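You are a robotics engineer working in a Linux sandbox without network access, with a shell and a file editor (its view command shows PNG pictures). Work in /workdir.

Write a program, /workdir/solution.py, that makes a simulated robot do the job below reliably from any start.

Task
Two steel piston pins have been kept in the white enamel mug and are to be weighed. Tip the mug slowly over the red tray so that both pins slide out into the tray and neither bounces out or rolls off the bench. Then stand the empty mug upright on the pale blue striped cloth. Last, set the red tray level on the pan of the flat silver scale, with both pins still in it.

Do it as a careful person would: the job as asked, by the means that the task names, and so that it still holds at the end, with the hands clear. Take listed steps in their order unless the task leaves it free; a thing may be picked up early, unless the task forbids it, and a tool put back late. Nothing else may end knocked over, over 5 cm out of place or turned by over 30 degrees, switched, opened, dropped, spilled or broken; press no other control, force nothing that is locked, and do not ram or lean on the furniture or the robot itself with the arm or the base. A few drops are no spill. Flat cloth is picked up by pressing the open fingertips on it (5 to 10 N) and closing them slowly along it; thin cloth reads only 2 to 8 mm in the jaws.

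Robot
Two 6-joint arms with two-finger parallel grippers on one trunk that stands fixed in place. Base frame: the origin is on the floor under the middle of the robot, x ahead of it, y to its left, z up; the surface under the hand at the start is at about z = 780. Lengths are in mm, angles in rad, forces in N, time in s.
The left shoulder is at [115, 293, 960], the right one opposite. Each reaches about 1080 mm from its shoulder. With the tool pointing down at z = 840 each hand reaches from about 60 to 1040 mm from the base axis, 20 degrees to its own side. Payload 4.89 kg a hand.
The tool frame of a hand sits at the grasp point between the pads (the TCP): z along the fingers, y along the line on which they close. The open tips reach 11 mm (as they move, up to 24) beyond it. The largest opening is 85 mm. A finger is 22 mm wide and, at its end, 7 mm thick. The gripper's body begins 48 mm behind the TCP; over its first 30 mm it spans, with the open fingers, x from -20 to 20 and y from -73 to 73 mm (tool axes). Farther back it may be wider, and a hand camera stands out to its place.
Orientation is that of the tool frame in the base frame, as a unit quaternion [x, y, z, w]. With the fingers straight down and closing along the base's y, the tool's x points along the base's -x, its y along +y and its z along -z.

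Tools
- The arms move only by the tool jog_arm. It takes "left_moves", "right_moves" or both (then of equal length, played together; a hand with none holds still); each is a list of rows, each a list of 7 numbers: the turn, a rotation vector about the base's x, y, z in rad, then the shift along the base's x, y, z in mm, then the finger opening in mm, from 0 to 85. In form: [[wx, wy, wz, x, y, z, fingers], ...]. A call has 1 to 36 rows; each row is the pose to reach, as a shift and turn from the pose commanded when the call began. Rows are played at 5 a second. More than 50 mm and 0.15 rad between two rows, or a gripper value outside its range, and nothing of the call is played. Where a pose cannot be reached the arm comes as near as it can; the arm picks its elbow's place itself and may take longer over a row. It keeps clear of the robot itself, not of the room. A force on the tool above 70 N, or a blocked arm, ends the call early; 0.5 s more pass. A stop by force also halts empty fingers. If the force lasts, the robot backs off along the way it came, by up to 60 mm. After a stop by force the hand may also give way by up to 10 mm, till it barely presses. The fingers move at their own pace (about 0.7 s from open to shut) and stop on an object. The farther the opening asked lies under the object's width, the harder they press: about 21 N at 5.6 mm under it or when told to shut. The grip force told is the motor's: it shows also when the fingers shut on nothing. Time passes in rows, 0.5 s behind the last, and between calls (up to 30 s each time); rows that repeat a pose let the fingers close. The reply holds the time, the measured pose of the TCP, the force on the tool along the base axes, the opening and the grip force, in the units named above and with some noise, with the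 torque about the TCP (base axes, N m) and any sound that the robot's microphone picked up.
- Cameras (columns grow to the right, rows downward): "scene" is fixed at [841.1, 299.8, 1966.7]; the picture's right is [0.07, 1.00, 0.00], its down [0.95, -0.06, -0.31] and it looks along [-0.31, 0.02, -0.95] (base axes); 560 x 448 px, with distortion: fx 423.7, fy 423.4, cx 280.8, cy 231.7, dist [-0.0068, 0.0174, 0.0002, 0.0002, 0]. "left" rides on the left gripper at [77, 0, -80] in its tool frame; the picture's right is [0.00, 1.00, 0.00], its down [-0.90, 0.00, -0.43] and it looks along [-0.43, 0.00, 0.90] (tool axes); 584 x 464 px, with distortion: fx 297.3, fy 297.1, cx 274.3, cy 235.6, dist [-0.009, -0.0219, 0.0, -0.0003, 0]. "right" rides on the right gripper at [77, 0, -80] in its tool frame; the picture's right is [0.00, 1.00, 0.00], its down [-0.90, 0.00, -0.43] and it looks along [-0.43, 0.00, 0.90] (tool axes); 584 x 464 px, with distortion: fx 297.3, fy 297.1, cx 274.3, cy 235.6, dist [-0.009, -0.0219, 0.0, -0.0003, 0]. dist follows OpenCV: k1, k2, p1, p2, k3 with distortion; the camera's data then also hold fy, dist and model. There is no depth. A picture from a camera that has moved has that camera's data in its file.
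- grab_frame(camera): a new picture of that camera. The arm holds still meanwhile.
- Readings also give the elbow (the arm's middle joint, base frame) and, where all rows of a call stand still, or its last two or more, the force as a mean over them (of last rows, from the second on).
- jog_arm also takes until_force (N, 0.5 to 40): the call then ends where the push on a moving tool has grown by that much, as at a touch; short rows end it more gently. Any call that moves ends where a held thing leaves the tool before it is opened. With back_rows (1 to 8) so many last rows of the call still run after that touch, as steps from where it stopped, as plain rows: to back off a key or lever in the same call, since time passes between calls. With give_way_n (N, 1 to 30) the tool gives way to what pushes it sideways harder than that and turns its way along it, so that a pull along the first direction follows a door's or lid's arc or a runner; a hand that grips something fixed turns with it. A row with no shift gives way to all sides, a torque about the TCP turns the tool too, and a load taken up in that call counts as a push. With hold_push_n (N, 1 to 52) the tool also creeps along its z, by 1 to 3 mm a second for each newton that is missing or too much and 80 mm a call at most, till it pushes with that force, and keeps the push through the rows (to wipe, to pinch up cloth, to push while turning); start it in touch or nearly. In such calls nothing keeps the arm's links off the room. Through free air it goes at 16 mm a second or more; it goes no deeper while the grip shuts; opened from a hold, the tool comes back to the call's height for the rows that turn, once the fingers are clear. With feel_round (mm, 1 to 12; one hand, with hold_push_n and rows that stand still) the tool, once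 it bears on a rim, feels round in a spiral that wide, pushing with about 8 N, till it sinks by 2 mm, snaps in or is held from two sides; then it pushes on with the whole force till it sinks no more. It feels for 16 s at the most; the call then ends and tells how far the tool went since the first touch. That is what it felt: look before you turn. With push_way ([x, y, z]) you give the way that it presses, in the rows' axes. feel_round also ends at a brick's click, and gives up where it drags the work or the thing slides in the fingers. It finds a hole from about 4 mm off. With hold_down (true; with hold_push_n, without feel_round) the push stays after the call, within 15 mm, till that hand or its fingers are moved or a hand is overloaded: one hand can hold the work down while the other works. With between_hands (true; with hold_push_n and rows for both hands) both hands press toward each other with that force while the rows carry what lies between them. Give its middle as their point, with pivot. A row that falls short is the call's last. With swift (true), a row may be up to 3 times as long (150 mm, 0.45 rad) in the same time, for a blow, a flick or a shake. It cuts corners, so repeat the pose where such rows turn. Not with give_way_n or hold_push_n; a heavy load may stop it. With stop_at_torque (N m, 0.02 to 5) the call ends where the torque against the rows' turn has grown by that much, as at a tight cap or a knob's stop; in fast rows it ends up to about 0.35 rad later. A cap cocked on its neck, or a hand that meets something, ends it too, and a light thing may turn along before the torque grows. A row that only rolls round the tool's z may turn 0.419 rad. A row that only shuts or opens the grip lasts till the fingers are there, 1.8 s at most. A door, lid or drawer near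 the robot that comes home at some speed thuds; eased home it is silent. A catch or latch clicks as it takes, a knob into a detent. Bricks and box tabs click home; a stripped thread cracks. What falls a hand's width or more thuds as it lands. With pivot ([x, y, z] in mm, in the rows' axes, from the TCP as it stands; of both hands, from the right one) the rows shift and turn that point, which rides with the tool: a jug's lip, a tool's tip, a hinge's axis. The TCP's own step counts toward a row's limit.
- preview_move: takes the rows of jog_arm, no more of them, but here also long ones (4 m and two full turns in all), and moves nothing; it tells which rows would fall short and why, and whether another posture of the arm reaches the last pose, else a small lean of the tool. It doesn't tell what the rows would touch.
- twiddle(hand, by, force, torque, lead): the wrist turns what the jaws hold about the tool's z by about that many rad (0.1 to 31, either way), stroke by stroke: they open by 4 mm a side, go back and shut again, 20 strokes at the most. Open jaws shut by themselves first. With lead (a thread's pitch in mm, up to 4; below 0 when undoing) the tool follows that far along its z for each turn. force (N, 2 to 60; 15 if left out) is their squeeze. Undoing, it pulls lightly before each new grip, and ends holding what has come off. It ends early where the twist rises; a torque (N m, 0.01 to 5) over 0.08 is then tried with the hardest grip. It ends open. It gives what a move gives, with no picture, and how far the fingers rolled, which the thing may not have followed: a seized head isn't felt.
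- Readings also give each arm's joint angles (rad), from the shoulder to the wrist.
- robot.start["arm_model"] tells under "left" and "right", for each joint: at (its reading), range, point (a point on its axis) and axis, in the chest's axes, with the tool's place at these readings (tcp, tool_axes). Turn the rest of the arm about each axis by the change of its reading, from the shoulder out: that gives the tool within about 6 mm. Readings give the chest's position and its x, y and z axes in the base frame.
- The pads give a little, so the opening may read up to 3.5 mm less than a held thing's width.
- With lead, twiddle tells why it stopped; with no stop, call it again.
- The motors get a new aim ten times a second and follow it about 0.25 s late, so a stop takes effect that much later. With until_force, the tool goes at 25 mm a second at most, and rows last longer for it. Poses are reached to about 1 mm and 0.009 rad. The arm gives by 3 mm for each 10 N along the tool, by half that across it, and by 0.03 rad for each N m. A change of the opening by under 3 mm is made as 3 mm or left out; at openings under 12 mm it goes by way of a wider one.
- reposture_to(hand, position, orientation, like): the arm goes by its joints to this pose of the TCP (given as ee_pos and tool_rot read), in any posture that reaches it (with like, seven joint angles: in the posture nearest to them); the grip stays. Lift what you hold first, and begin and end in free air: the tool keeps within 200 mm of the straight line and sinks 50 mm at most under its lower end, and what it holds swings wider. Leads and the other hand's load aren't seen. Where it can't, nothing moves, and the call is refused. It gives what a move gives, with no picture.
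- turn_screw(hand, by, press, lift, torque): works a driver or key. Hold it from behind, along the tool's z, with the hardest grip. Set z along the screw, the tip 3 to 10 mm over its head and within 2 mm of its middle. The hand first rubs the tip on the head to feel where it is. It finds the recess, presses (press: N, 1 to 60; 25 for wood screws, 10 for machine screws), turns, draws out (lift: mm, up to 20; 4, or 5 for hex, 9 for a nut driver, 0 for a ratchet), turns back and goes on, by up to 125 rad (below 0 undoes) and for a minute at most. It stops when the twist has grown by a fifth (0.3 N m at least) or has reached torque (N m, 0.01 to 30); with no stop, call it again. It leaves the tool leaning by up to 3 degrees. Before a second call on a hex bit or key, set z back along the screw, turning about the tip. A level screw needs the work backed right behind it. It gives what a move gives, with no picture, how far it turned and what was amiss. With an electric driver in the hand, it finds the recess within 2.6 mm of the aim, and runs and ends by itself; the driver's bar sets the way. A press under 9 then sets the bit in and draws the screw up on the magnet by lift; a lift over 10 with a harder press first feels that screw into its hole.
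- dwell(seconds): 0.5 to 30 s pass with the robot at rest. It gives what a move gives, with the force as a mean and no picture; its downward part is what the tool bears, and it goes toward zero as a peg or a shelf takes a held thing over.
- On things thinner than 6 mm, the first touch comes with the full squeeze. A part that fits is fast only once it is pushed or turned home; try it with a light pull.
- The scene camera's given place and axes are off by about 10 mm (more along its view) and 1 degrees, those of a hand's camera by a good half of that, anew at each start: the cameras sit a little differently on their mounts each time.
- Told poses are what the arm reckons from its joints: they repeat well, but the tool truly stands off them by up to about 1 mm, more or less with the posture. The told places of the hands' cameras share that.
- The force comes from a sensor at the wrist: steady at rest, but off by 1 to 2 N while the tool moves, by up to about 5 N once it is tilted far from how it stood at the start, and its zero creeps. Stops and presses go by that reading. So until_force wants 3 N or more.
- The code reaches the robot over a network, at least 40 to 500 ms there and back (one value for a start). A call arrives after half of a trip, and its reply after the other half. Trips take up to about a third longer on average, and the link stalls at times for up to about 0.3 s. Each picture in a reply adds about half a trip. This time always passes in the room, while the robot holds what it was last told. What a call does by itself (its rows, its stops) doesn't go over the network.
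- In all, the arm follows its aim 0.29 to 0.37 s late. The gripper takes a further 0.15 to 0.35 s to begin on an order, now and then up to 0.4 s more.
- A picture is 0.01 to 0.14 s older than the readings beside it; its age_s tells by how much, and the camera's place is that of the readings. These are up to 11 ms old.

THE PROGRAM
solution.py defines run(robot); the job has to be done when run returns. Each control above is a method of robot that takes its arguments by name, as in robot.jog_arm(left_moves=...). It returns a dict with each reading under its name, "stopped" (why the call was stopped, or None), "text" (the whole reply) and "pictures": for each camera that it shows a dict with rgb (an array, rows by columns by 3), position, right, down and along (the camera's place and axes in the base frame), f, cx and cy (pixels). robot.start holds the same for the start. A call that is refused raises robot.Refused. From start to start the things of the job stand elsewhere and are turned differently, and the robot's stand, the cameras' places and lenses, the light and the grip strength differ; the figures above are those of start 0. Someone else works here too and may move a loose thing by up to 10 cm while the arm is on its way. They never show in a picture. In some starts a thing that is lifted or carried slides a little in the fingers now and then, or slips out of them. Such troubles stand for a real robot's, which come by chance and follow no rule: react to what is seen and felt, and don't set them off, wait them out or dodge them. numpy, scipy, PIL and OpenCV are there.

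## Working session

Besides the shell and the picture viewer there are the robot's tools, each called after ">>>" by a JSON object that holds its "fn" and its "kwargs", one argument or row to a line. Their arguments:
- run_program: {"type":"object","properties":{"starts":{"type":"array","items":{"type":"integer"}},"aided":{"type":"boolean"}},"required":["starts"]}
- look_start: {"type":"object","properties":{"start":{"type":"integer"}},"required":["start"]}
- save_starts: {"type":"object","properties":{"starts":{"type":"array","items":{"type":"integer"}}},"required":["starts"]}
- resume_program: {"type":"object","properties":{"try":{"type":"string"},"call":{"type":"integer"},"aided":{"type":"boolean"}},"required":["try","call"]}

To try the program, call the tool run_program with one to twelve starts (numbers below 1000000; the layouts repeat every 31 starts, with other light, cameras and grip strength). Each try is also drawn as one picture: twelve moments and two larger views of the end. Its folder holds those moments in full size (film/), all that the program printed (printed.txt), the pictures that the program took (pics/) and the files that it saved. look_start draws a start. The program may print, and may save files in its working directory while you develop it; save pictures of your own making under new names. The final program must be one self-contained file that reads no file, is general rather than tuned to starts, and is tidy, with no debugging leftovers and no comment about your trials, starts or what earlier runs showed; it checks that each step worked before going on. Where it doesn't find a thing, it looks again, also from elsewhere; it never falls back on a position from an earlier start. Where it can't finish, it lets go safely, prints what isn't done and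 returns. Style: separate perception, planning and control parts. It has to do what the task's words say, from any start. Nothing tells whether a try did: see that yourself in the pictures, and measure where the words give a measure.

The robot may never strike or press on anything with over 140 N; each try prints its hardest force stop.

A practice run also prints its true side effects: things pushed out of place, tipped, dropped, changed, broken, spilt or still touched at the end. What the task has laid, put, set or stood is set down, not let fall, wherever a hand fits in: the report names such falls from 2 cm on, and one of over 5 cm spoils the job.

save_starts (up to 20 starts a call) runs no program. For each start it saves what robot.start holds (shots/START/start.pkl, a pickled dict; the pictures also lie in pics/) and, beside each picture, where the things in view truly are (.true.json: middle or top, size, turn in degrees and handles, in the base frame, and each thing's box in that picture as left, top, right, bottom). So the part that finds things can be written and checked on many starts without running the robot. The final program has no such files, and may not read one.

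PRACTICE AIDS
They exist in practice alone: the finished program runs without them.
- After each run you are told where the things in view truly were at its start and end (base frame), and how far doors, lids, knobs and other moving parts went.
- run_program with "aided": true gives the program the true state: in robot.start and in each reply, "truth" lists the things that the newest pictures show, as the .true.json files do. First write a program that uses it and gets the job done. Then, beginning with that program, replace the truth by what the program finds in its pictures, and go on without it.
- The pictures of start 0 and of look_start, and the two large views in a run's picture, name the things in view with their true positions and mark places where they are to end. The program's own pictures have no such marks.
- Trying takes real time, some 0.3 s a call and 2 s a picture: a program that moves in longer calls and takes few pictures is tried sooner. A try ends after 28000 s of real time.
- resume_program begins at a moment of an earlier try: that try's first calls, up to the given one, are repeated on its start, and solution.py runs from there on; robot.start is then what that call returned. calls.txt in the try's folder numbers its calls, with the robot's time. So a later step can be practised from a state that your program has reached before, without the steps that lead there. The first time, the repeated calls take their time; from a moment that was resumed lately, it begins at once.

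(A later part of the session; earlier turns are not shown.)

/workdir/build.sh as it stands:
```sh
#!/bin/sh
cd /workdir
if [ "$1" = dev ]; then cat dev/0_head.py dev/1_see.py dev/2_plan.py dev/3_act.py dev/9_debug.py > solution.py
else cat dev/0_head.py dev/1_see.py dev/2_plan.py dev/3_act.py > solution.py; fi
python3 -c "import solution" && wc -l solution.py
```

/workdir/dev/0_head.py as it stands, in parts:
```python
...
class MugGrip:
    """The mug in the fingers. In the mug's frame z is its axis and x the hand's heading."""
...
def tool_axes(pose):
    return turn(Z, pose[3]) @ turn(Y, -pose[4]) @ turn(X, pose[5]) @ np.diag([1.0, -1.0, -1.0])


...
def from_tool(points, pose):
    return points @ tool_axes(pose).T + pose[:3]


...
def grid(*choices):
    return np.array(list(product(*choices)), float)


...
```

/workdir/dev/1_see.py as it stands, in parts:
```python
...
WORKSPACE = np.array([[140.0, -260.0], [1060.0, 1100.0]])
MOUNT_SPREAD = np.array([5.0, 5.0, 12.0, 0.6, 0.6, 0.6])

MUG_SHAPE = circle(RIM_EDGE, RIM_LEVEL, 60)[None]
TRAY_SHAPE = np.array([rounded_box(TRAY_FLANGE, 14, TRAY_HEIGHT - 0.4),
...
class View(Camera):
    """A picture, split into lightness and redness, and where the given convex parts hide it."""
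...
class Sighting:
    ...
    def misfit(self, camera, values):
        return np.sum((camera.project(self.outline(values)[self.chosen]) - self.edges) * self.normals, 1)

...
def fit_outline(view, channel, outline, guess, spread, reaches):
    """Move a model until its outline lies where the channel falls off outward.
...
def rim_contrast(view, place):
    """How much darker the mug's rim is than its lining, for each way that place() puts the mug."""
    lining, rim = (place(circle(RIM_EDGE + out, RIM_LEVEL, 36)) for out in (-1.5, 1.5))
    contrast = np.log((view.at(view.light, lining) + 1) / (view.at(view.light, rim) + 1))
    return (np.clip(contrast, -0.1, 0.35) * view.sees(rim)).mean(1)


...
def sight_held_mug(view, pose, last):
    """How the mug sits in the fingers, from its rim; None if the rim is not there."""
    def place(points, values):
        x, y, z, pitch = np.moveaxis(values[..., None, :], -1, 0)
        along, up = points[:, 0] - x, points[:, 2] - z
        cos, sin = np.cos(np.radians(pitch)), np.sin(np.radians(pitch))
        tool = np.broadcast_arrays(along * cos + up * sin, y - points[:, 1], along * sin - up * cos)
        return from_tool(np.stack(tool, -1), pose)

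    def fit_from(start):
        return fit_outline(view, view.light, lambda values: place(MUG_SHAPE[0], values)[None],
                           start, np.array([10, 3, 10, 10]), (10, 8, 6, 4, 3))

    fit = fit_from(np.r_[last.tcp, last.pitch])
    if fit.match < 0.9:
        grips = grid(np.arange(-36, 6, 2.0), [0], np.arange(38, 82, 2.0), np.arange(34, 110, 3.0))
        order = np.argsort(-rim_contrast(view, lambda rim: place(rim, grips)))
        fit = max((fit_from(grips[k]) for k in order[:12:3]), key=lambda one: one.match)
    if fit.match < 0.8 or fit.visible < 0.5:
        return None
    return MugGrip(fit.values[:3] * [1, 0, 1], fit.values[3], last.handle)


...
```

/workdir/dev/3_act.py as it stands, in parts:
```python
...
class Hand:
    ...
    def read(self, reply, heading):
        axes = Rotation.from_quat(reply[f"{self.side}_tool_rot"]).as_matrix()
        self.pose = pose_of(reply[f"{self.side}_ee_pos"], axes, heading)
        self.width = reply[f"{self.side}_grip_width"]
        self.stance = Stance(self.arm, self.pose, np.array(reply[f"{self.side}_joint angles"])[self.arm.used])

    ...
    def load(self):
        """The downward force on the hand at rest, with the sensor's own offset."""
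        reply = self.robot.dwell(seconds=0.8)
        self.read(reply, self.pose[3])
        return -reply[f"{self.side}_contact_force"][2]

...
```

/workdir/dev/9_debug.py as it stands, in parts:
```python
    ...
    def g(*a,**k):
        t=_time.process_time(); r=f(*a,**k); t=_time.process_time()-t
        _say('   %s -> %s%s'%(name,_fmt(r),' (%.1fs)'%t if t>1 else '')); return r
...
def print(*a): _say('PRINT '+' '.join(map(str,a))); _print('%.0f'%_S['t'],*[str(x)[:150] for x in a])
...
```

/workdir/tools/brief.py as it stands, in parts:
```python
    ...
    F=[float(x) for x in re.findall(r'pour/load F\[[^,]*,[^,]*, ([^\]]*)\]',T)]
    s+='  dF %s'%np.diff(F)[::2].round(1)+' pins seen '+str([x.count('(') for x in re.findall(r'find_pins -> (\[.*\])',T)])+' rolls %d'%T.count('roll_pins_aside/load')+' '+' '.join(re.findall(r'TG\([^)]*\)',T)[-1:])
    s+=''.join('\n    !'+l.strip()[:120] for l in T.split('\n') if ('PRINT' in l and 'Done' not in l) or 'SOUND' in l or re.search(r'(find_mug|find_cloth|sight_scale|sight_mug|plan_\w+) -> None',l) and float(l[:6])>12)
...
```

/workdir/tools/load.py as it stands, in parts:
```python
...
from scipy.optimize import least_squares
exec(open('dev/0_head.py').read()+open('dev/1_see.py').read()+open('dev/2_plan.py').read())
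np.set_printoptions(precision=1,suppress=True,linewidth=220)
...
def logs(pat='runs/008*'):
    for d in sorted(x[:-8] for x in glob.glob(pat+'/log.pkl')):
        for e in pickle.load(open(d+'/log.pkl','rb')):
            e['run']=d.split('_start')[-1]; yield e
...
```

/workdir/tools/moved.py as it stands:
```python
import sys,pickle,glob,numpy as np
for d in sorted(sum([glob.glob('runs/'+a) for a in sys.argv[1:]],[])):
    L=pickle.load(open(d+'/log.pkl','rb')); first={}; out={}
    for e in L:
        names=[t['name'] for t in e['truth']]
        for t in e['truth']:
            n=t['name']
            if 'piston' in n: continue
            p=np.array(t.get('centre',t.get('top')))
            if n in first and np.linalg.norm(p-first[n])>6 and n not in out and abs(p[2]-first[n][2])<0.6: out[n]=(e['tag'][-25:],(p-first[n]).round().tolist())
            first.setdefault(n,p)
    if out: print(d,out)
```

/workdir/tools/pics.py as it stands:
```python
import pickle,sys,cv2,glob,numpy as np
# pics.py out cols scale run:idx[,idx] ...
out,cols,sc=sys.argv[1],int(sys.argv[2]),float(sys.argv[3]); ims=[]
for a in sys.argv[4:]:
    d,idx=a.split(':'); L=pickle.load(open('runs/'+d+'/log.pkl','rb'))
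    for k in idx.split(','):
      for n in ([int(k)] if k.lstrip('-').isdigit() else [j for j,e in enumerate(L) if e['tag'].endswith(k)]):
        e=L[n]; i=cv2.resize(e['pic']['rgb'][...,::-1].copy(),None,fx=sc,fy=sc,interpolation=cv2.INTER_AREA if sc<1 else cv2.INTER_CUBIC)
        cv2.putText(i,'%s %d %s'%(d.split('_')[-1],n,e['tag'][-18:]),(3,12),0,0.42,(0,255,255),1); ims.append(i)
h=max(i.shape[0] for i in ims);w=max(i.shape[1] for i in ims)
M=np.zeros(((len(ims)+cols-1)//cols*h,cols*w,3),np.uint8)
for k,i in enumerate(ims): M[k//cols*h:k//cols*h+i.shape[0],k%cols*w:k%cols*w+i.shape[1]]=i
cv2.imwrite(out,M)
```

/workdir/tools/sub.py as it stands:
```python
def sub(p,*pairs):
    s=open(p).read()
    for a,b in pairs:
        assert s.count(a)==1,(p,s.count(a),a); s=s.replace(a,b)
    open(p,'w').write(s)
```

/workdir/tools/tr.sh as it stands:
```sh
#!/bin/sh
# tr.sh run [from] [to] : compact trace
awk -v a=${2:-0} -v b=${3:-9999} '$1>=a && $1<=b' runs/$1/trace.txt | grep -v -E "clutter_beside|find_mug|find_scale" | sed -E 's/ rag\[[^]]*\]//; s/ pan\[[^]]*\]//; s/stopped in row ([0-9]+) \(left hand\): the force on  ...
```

```bash
cd /workdir && sed -i "s/dF %s'%np.diff(F)\[::2\].round(1)+' pins/'+'pins/" tools/brief.py && python3 tools/brief.py '017*' | cut -c1-200; python3 tools/moved.py '017*'; grep -h -A1 STOP runs/017_*/trace.txt | grep "left the tool" | grep STOP | sed -E 's/stopped in.*one//'; tools/tr.sh 017_start18 70 150 | cut -c1-220 | grep -v locate_tray
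```

```text
017_start2 48:G(-5,51,p68,h0) 92:G(-9,50,p64,h0) Pour(h251 sp0)
    rry_to_pan z-18 t4 [-22, -5]/-37/t87 [-35, -38]/-16/t88  pins seen [2, 2, 2] rolls 1 TG(a-21 s1 sw180 p0)
017_start18 47:G(-5,51,p69,h0) 65:G(-11,56,p69,h0) 76:G(-11,56,p65,h0) 125:G(-6,51,p68,h0) 132:G(-2,64,p91,h0) 163:G(-5,51,p68,h0) Pour(h233 sp0)
    rry_to_pan z-22 t4 [7, 8]/26/t90 [25, 47]/-2/t89  pins seen [2, 2, 2, 2] rolls 2 TG(a-14 s1 sw180 p0)
    !100.0 PRINT Setback: stopped in row 6 (left hand): the held thing left the tool; the commanded pose is now the measured 
    !106.8    find_cloth -> None
    !137.3 PRINT Setback: stopped in row 6 (left hand): the held thing left the tool; the commanded pose is now the measured 
    !144.7    find_cloth -> None
017_start31 52:G(-4,50,p67,h0) 59:G(-0,64,p90,h0) 112:G(-0,63,p83,h0) Pour(h357 sp0)
    rry_to_pan z-12 t4 [28, 22]/-5/t90 [21, 48]/1/t90  pins seen [2, 2] rolls 0 TG(a-18 s1 sw180 p0)
017_start32 42:G(-4,50,p67,h0) 57:G(-10,63,p65,h0) 84:G(-13,65,p68,h0) Pour(h262 sp0)
    rry_to_pan z-12 t3 [40, 21]/1/t90 [31, 47]/0/t90  pins seen [2, 2, 2] rolls 0 TG(a-26 s1 sw180 p0)
    !132.7 PRINT Setback: stopped in row 6 (left hand): the held thing left the tool; the commanded pose is now the measured 
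017_start33 48:G(-6,50,p68,h0) Pour(h251 sp0)
    rry_to_pan z-15 t4 [-22, -11]/-24/t89 [-30, -36]/-21/t89  pins seen [2, 2, 2] rolls 1 TG(a-17 s1 sw180 p0)
017_start34 46:G(-6,51,p68,h0) Pour(h188 sp0)
    rry_to_pan z-13 t4 [35, 22]/0/t90 [27, 48]/0/t90  pins seen [2, 2] rolls 0 TG(a-26 s1 sw180 p0)
017_start35 44:G(-5,50,p68,h0) Pour(h261 sp0)
    rry_to_pan z-13 t4 [14, 21]/0/t89 [18, 47]/-4/t89  pins seen [2, 2, 2] rolls 1 TG(a-11 s1 sw180 p0)
017_start36 44:G(-6,52,p61,h0) 51:G(-4,63,p90,h0) Pour(h397 sp0)
    rry_to_pan z-25 t4 [47, -47]/0/t90 [47, -21]/9/t90  pins seen [2, 2] rolls 0 TG(a32 s1 sw180 p0)
017_start37 46:G(-5,52,p68,h0) 66:G(-12,55,p68,h0) 70:G(-16,58,p65,h0) 90:G(-16,59,p62,h0) 108:G(-15,64,p65,h0) 110:G(-16,66,p70,h0) Pour(h107 sp0)
    rry_to_pan z-13 t4 [-26, -20]/-1/t90 [-38, -45]/-3/t90  pins seen [2, 2, 2, 2] rolls 1 TG(a25 s-1 sw0 p0)
    !182.7 PRINT Setback: stopped in row 4 (left hand): the held thing left the tool; the commanded pose is now the measured 
017_start38 52:G(-4,51,p68,h0) Pour(h253 sp0)
    rry_to_pan z-13 t4 [-1, 3]/30/t92 [9, 45]/3/t90  pins seen [2, 2, 2] rolls 1 TG(a-4 s1 sw180 p0)
017_start39 47:G(-5,53,p56,h0) 89:G(-7,57,p35,h0) Pour(h411 sp-15)
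    rry_to_pan z-12 t4 [19, -48]/0/t91 [7, -19]/5/t91  pins seen [2, 2, 2] rolls 1 TG(a9 s1 sw180 p0)
017_start40 42:G(-4,50,p68,h0) 59:G(-7,51,p68,h0) Pour(h225 sp0)
    rry_to_pan z-13 t4 [-1, 22]/-27/t89 [34, 39]/-17/t89  pins seen [2, 2, 2] rolls 1 TG(a-13 s1 sw180 p0)
runs/017_start18 {'enamel mug': ('tands_on_cloth/locate_mug', [14.0, 52.0, 0.0])}
runs/017_start32 {'red reject tray': ('set_on_scale/locate_scale', [-12.0, 0.0, 0.0])}
runs/017_start39 {'cotton rag': ('tands_on_cloth/locate_mug', [0.0, -8.0, 0.0])}
 100.0 #40 STOP stand_on_cloth  w0.0 z930.0
 137.3 #62 STOP stand_on_cloth/set_down  w44.1 z940.3
 132.7 #65 STOP set_on_scale/take  w0.0 z901.8
 182.7 #82 STOP set_on_scale/take  w0.0 z877.8

 71.6 #30 pic11 tip/watch [386,822,876,233,-26,0] w80.0 mug[398,837,852,53,94] tray[358,782,802,-127,0] pin[389,848,847,104,94] pin[410,833,846,-23,95] | held=G(-11,55,p69,h0)
 75.5 #32 pic12 tip/watch [381,814,870,233,-35,0] w80.0 mug[394,832,847,53,100] tray[358,782,802,-127,0] pin[385,843,843,80,100] pin[406,828,842,-8,100] | held=G(-11,56,p65,h0)
 81.0 #34 pic13 tip/watch [374,805,868,233,-49,0] w80.0 mug[391,827,852,53,114] tray[358,782,802,-127,0] pin[330,774,801,131,97] pin[361,763,798,66,92] | held=G(-9,56,p66,h0)
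 90.4 #38 pic14 tip/watch [348,769,965,233,0,0] w80.0 mug[351,774,933,-127,65] tray[358,782,802,-127,0] pin[312,774,797,-3,90] pin[382,734,797,143,90] | held=G(-13,57,p65,h0) | mug_is_empty=True | plan_look_past_mug=R4[3
 100.0 #40 STOP stand_on_cloth stopped in row 6 (left hand): the held thing left the tool; the commanded pose is now the measured one w0.0 z930.0
 100.0 PRINT Setback: stopped in row 6 (left hand): the held thing left the tool; the commanded pose is now the measured one.
 101.5 #41 dwell let_go/load F[-2.3,1.3,3.8] T[0.25,-0.18,0.25] w0.0
 106.8 #45 pic15 stands_on_cloth/locate_mug [356,434,1097,270,11,0] w85.3 mug[354,377,820,-95,0] tray[358,782,802,-127,0] pin[312,774,797,-3,90] pin[382,734,797,143,90] | sight_mug=S(353.6,391.1,z780 m1.00) | find_cloth=
 111.0 #47 pic16 stands_on_cloth/locate_cloth [355,144,1066,270,11,0] w85.3 mug[354,377,820,-95,0] tray[358,782,802,-127,0] pin[312,774,797,-3,90] pin[382,734,797,143,90] | find_cloth=(364,96,y0)
 114.6 #49 pic17 take/locate_mug [354,450,1017,270,12,0] w85.3 mug[354,377,820,-95,0] tray[358,782,802,-127,0] pin[312,774,797,-3,90] pin[382,734,797,143,90] | sight_mug=S(353.8,391.6,z780 m1.00) | plan_mug_grasp=[G(-5,5
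 119.9 #52 pic18 stand_on_cloth/take [363,471,860,264,68,0] w85.3 mug[354,377,820,-95,0] tray[358,782,802,-127,0] pin[312,774,797,-3,90] pin[382,734,797,143,90] | sight_mug=S(353.6,391.3,z780 m0.90)
 124.9 #55 pic19 take/close_on [354,397,831,264,68,0] w85.3 mug[354,377,820,-95,0] tray[358,782,802,-127,0] pin[312,774,797,-3,90] pin[382,734,797,143,90] | held=G(-6,51,p68,h0)
 131.5 #59 pic20 close_on/watch [354,396,917,264,68,0] w80.0 mug[354,390,888,-96,22] tray[358,782,802,-127,0] pin[312,774,797,-3,90] pin[382,734,797,143,90] | held=G(-2,64,p91,h0) | plan_look_past_mug=R4[394,384,930,264,
 134.7 #61 pic21 stand_on_cloth/watch [394,385,929,264,50,0] w80.0 mug[394,389,900,-96,41] tray[358,782,802,-127,0] pin[312,774,797,-3,90] pin[382,734,797,143,90] | held=G(-2,64,p91,h0) | find_cloth=(364,96,y0) | plan_st
 137.3 #62 STOP stand_on_cloth/set_down stopped in row 6 (left hand): the held thing left the tool; the commanded pose is now the measured one w44.1 z940.3
 137.3 PRINT Setback: stopped in row 6 (left hand): the held thing left the tool; the commanded pose is now the measured one.
 138.9 #63 dwell let_go/load F[-3.1,2.0,5.0] T[0.47,-0.2,0.38] w0.0
 144.7 #67 pic22 stands_on_cloth/locate_mug [394,445,1097,270,12,0] w84.7 mug[387,394,820,-104,0] tray[358,782,802,-127,0] pin[312,774,797,-3,90] pin[382,734,797,143,90] | sight_mug=S(388.8,407.3,z780 m1.00) | find_cloth
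 148.8 #69 pic23 stands_on_cloth/locate_cloth [364,155,1066,270,11,0] w84.7 mug[387,394,820,-104,0] tray[358,782,802,-127,0] pin[312,774,797,-3,90] pin[382,734,797,143,90] | find_cloth=(364,96,y0)
```

```bash
cd /workdir && tools/tr.sh 017_start39 70 150 | sed -E 's/ tray\[[^]]*\]//' | cut -c1-230; tools/tr.sh 017_start36 85 125 | sed -E 's/ tray\[[^]]*\]//; s/ pin\[[^]]*\]//g' | cut -c1-200
```

```text
 70.7 #27 pic9 hover_over_tray/watch [392,604,966,401,0,0] w80.1 mug[392,604,942,40,56] pin[401,595,935,21,56] pin[384,614,936,53,56] | held=G(-4,55,p56,h0) | tray_guess=(383,592,y50) | sight_tray=(383,593,y52) | mug_is_empty=Fals
 75.2 #29 pic10 tip/watch [346,548,901,402,-30,-17] w80.1 mug[342,535,881,-29,87] pin[351,524,878,-34,88] pin[331,540,872,-22,88] | held=G(-5,55,p56,h0)
 78.2 #31 pic11 tip/watch [350,553,870,401,-37,-19] w80.1 mug[344,538,851,-56,95] pin[353,528,849,-50,95] pin[332,543,843,-62,95] | held=G(-5,54,p56,h0)
 82.8 #33 pic12 tip/watch [355,560,864,399,-46,-21] w80.1 mug[348,542,849,-81,104] pin[356,532,846,-70,105] pin[335,547,842,-91,104] | held=G(-5,55,p56,h0)
 88.6 #35 pic13 tip/watch [360,568,875,396,-56,-25] w80.1 mug[352,548,863,-95,114] pin[422,588,797,142,90] pin[382,618,797,127,90] | held=G(-7,57,p35,h0)
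 128.7 #43 pic14 tip/watch [393,604,965,388,0,0] w80.1 mug[393,604,941,28,56] pin[422,588,797,142,90] pin[382,618,797,127,90] | held=G(-5,56,p36,h0) | mug_is_empty=True | plan_look_past_mug=R4[420,434,930,270,50,0]
 139.1 #46 pic15 stand_on_cloth/watch [420,434,930,270,50,0] w80.1 mug[419,415,915,-90,6] pin[422,588,797,142,90] pin[382,618,797,127,90] | held=G(-7,55,p36,h0) | find_cloth=(412,144,y0) | plan_standing=[R4[412,151,920,270,36,0] 8
 145.1 #48 pic16 set_down/watch [411,151,920,270,37,0] w80.1 mug[411,137,901,-91,20] pin[422,588,797,142,90] pin[382,618,797,127,90] | held=G(-7,55,p36,h0)
 147.8 #50 pic17 set_down/watch [412,151,861,270,36,0] w80.1 mug[412,137,841,-91,20] pin[422,588,797,142,90] pin[382,618,797,127,90] | held=G(-7,55,p36,h0)

 87.2 #39 pic14 tip/watch [386,662,966,397,21,0] w80.0 mug[373,651,940,38,69] | held=G(-3,64,p90,h0) | mug_is_empty=True | plan_look_past_mug=R4[360,426,930,270,50,0]
 96.8 #42 pic15 stand_on_cloth/watch [360,426,930,270,50,0] w80.0 mug[360,429,900,-90,40] | held=G(-4,64,p90,h0) | find_cloth=(364,144,y0) | plan_standing=[R4[364,120,941,270,68,0] 80]
 102.1 #44 pic16 set_down/watch [364,120,941,270,68,0] w80.0 mug[363,113,911,-90,22] | held=G(-4,64,p91,h0)
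 104.3 #46 pic17 set_down/watch [364,136,876,271,80,0] w80.0 mug[364,123,848,-90,10] | held=G(-4,64,p91,h0)
 105.9 #47 dwell lower_until_borne/load F[5.7,2.1,-5.3] T[-0.65,0.16,-0.84] w80.0
 109.1 #48 STOP lower_until_borne/feel_to TOUCH r13 w80.0 z851.5
 110.4 #49 dwell lower_until_borne/load F[6.0,3.1,-1.7] T[-0.79,0.17,-0.81] w80.0
 120.6 #54 pic18 stands_on_cloth/locate_mug [364,204,1096,270,11,0] w85.1 mug[363,122,821,-88,0] | sight_mug=S(363.8,135.2,z780 m1.00) | find_cloth=(364,144,y0)
```

```bash
cd /workdir && cat > tools/t_held2.py <<'EOF'
exec(open('tools/load.py').read())
def true_grip(e):
    t=[t for t in e['truth'] if t['name']=='enamel mug']
    return t and t[0]['tilt']
L=[e for e in logs('runs/017_start39') if e['tag'].endswith('watch')]
for e in L[2:6]:
    v=View(e['pic'],e['mount']); g=MugGrip(**e['grip']); pose=e['pose']
    def place(points, values):
        x, y, z, pitch = np.moveaxis(values[..., None, :], -1, 0)
        along, up = points[:, 0] - x, points[:, 2] - z
        cos, sin = np.cos(np.radians(pitch)), np.sin(np.radians(pitch))
        tool = np.broadcast_arrays(along * cos + up * sin, y - points[:, 1], along * sin - up * cos)
        return from_tool(np.stack(tool, -1), pose)
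    for st in (np.r_[g.tcp,g.pitch],np.r_[-7,0,57,35.]):
        f=fit_outline(v, v.light, lambda values: place(MUG_SHAPE[0], values)[None],st, np.array([10, 3, 10, 10]), (10, 8, 6, 4, 3))
        print(e['n'],f.values,round(f.match,2),round(f.visible,2),np.median(np.abs(f.misfit(v,f.values))).round(2))
EOF
python3 tools/t_held2.py; python3 tools/pics.py view/a.png 3 0.75 017_start39:12,13,14
```

```text
29 [-4.9 -0.6 54.5 56.3] 0.98 0.78 0.23
29 [-5.8 -0.6 56.6 36. ] 0.98 0.73 0.52
31 [-4.9 -0.5 54.4 56.3] 0.94 0.78 0.21
31 [-6.  -0.5 56.5 36.1] 0.93 0.73 0.49
33 [-5.1 -0.9 54.8 55.6] 0.91 0.77 0.2
33 [-6.  -0.9 56.7 36.9] 0.98 0.73 0.6
35 [-5.6 -0.8 54.4 56. ] 0.85 0.78 0.2
35 [-6.8 -0.8 56.6 34.6] 1.0 0.73 0.51
```

View /workdir/view/a.png

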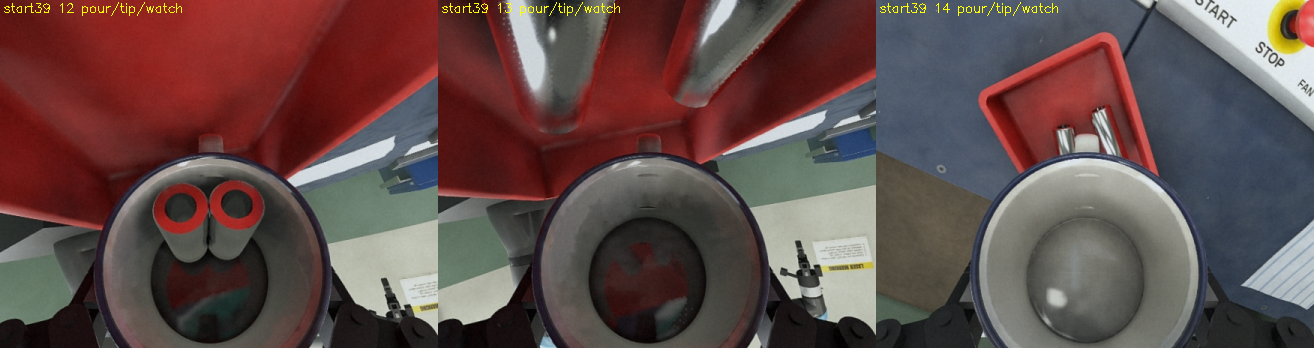

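```bash
cd /workdir && cat > /tmp/ed3.py <<'EOF'
exec(open('tools/sub.py').read())
sub('dev/1_see.py',
('''    fit = fit_from(np.r_[last.tcp, last.pitch])
    if fit.match < 0.9:
        grips = grid(np.arange(-36, 6, 2.0), [0], np.arange(38, 82, 2.0), np.arange(34, 110, 3.0))
        order = np.argsort(-rim_contrast(view, lambda rim: place(rim, grips)))
        fit = max((fit_from(grips[k]) for k in order[:12:3]), key=lambda one: one.match)
    if fit.match < 0.8 or fit.visible < 0.5:
        return None
    return MugGrip(fit.values[:3] * [1, 0, 1], fit.values[3], last.handle)
''','''    def merit(fit):
        return fit.match * (fit.visible > 0.5 and fit.values[3] > RIM_FACES_CAMERA)

    best = fit_from(np.r_[last.tcp, last.pitch])
    if merit(best) < 0.9:
        grips = grid(np.arange(-36, 6, 2.0), [0], np.arange(38, 82, 2.0), np.arange(49, 110, 3.0))
        order = np.argsort(-rim_contrast(view, lambda rim: place(rim, grips)))
        best = max([best] + [fit_from(grips[k]) for k in order[:12:3]], key=merit)
    return MugGrip(best.values[:3] * [1, 0, 1], best.values[3], last.handle) if merit(best) > 0.8 else None
'''),
('''MOUNT_SPREAD = np.array([5.0, 5.0, 12.0, 0.6, 0.6, 0.6])
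''','''MOUNT_SPREAD = np.array([5.0, 5.0, 12.0, 0.6, 0.6, 0.6])
RIM_FACES_CAMERA = 45.0  # grip pitch; a rim leaning as far to either side of it looks the same
'''))
EOF
python3 /tmp/ed3.py && ./build.sh dev && cat > tools/t_held3.py <<'EOF'
exec(open('tools/load.py').read())
bad=0;n=0;last={}
for e in logs(sys.argv[1]):
    if not e['tag'].endswith('watch') or not e['grip']: continue
    t=[t for t in e['truth'] if t['name']=='enamel mug']
    g=last.get(e['run']) or MugGrip(**e['grip'])
    r=sight_held_mug(View(e['pic'],e['mount']),e['pose'],g); n+=1
    if r: last[e['run']]=r
    if r is None: print(e['run'],e['n'],'None',e['opening']); continue
    ax=tool_axes(e['pose'])@tool_axes([0,0,0,0,r.pitch,0]).T
    tilt=np.degrees(np.arccos(ax[2,2]))
    if t and abs(tilt-t[0]['tilt'])>3: print(e['run'],e['n'],e['tag'],r,tilt,t[0]['tilt'])
print(n)
EOF
python3 tools/t_held3.py 'runs/017*'; python3 tools/t_held3.py 'runs/014*'
```

```text
1519 solution.py
123
18 73 None 0.0
102
```

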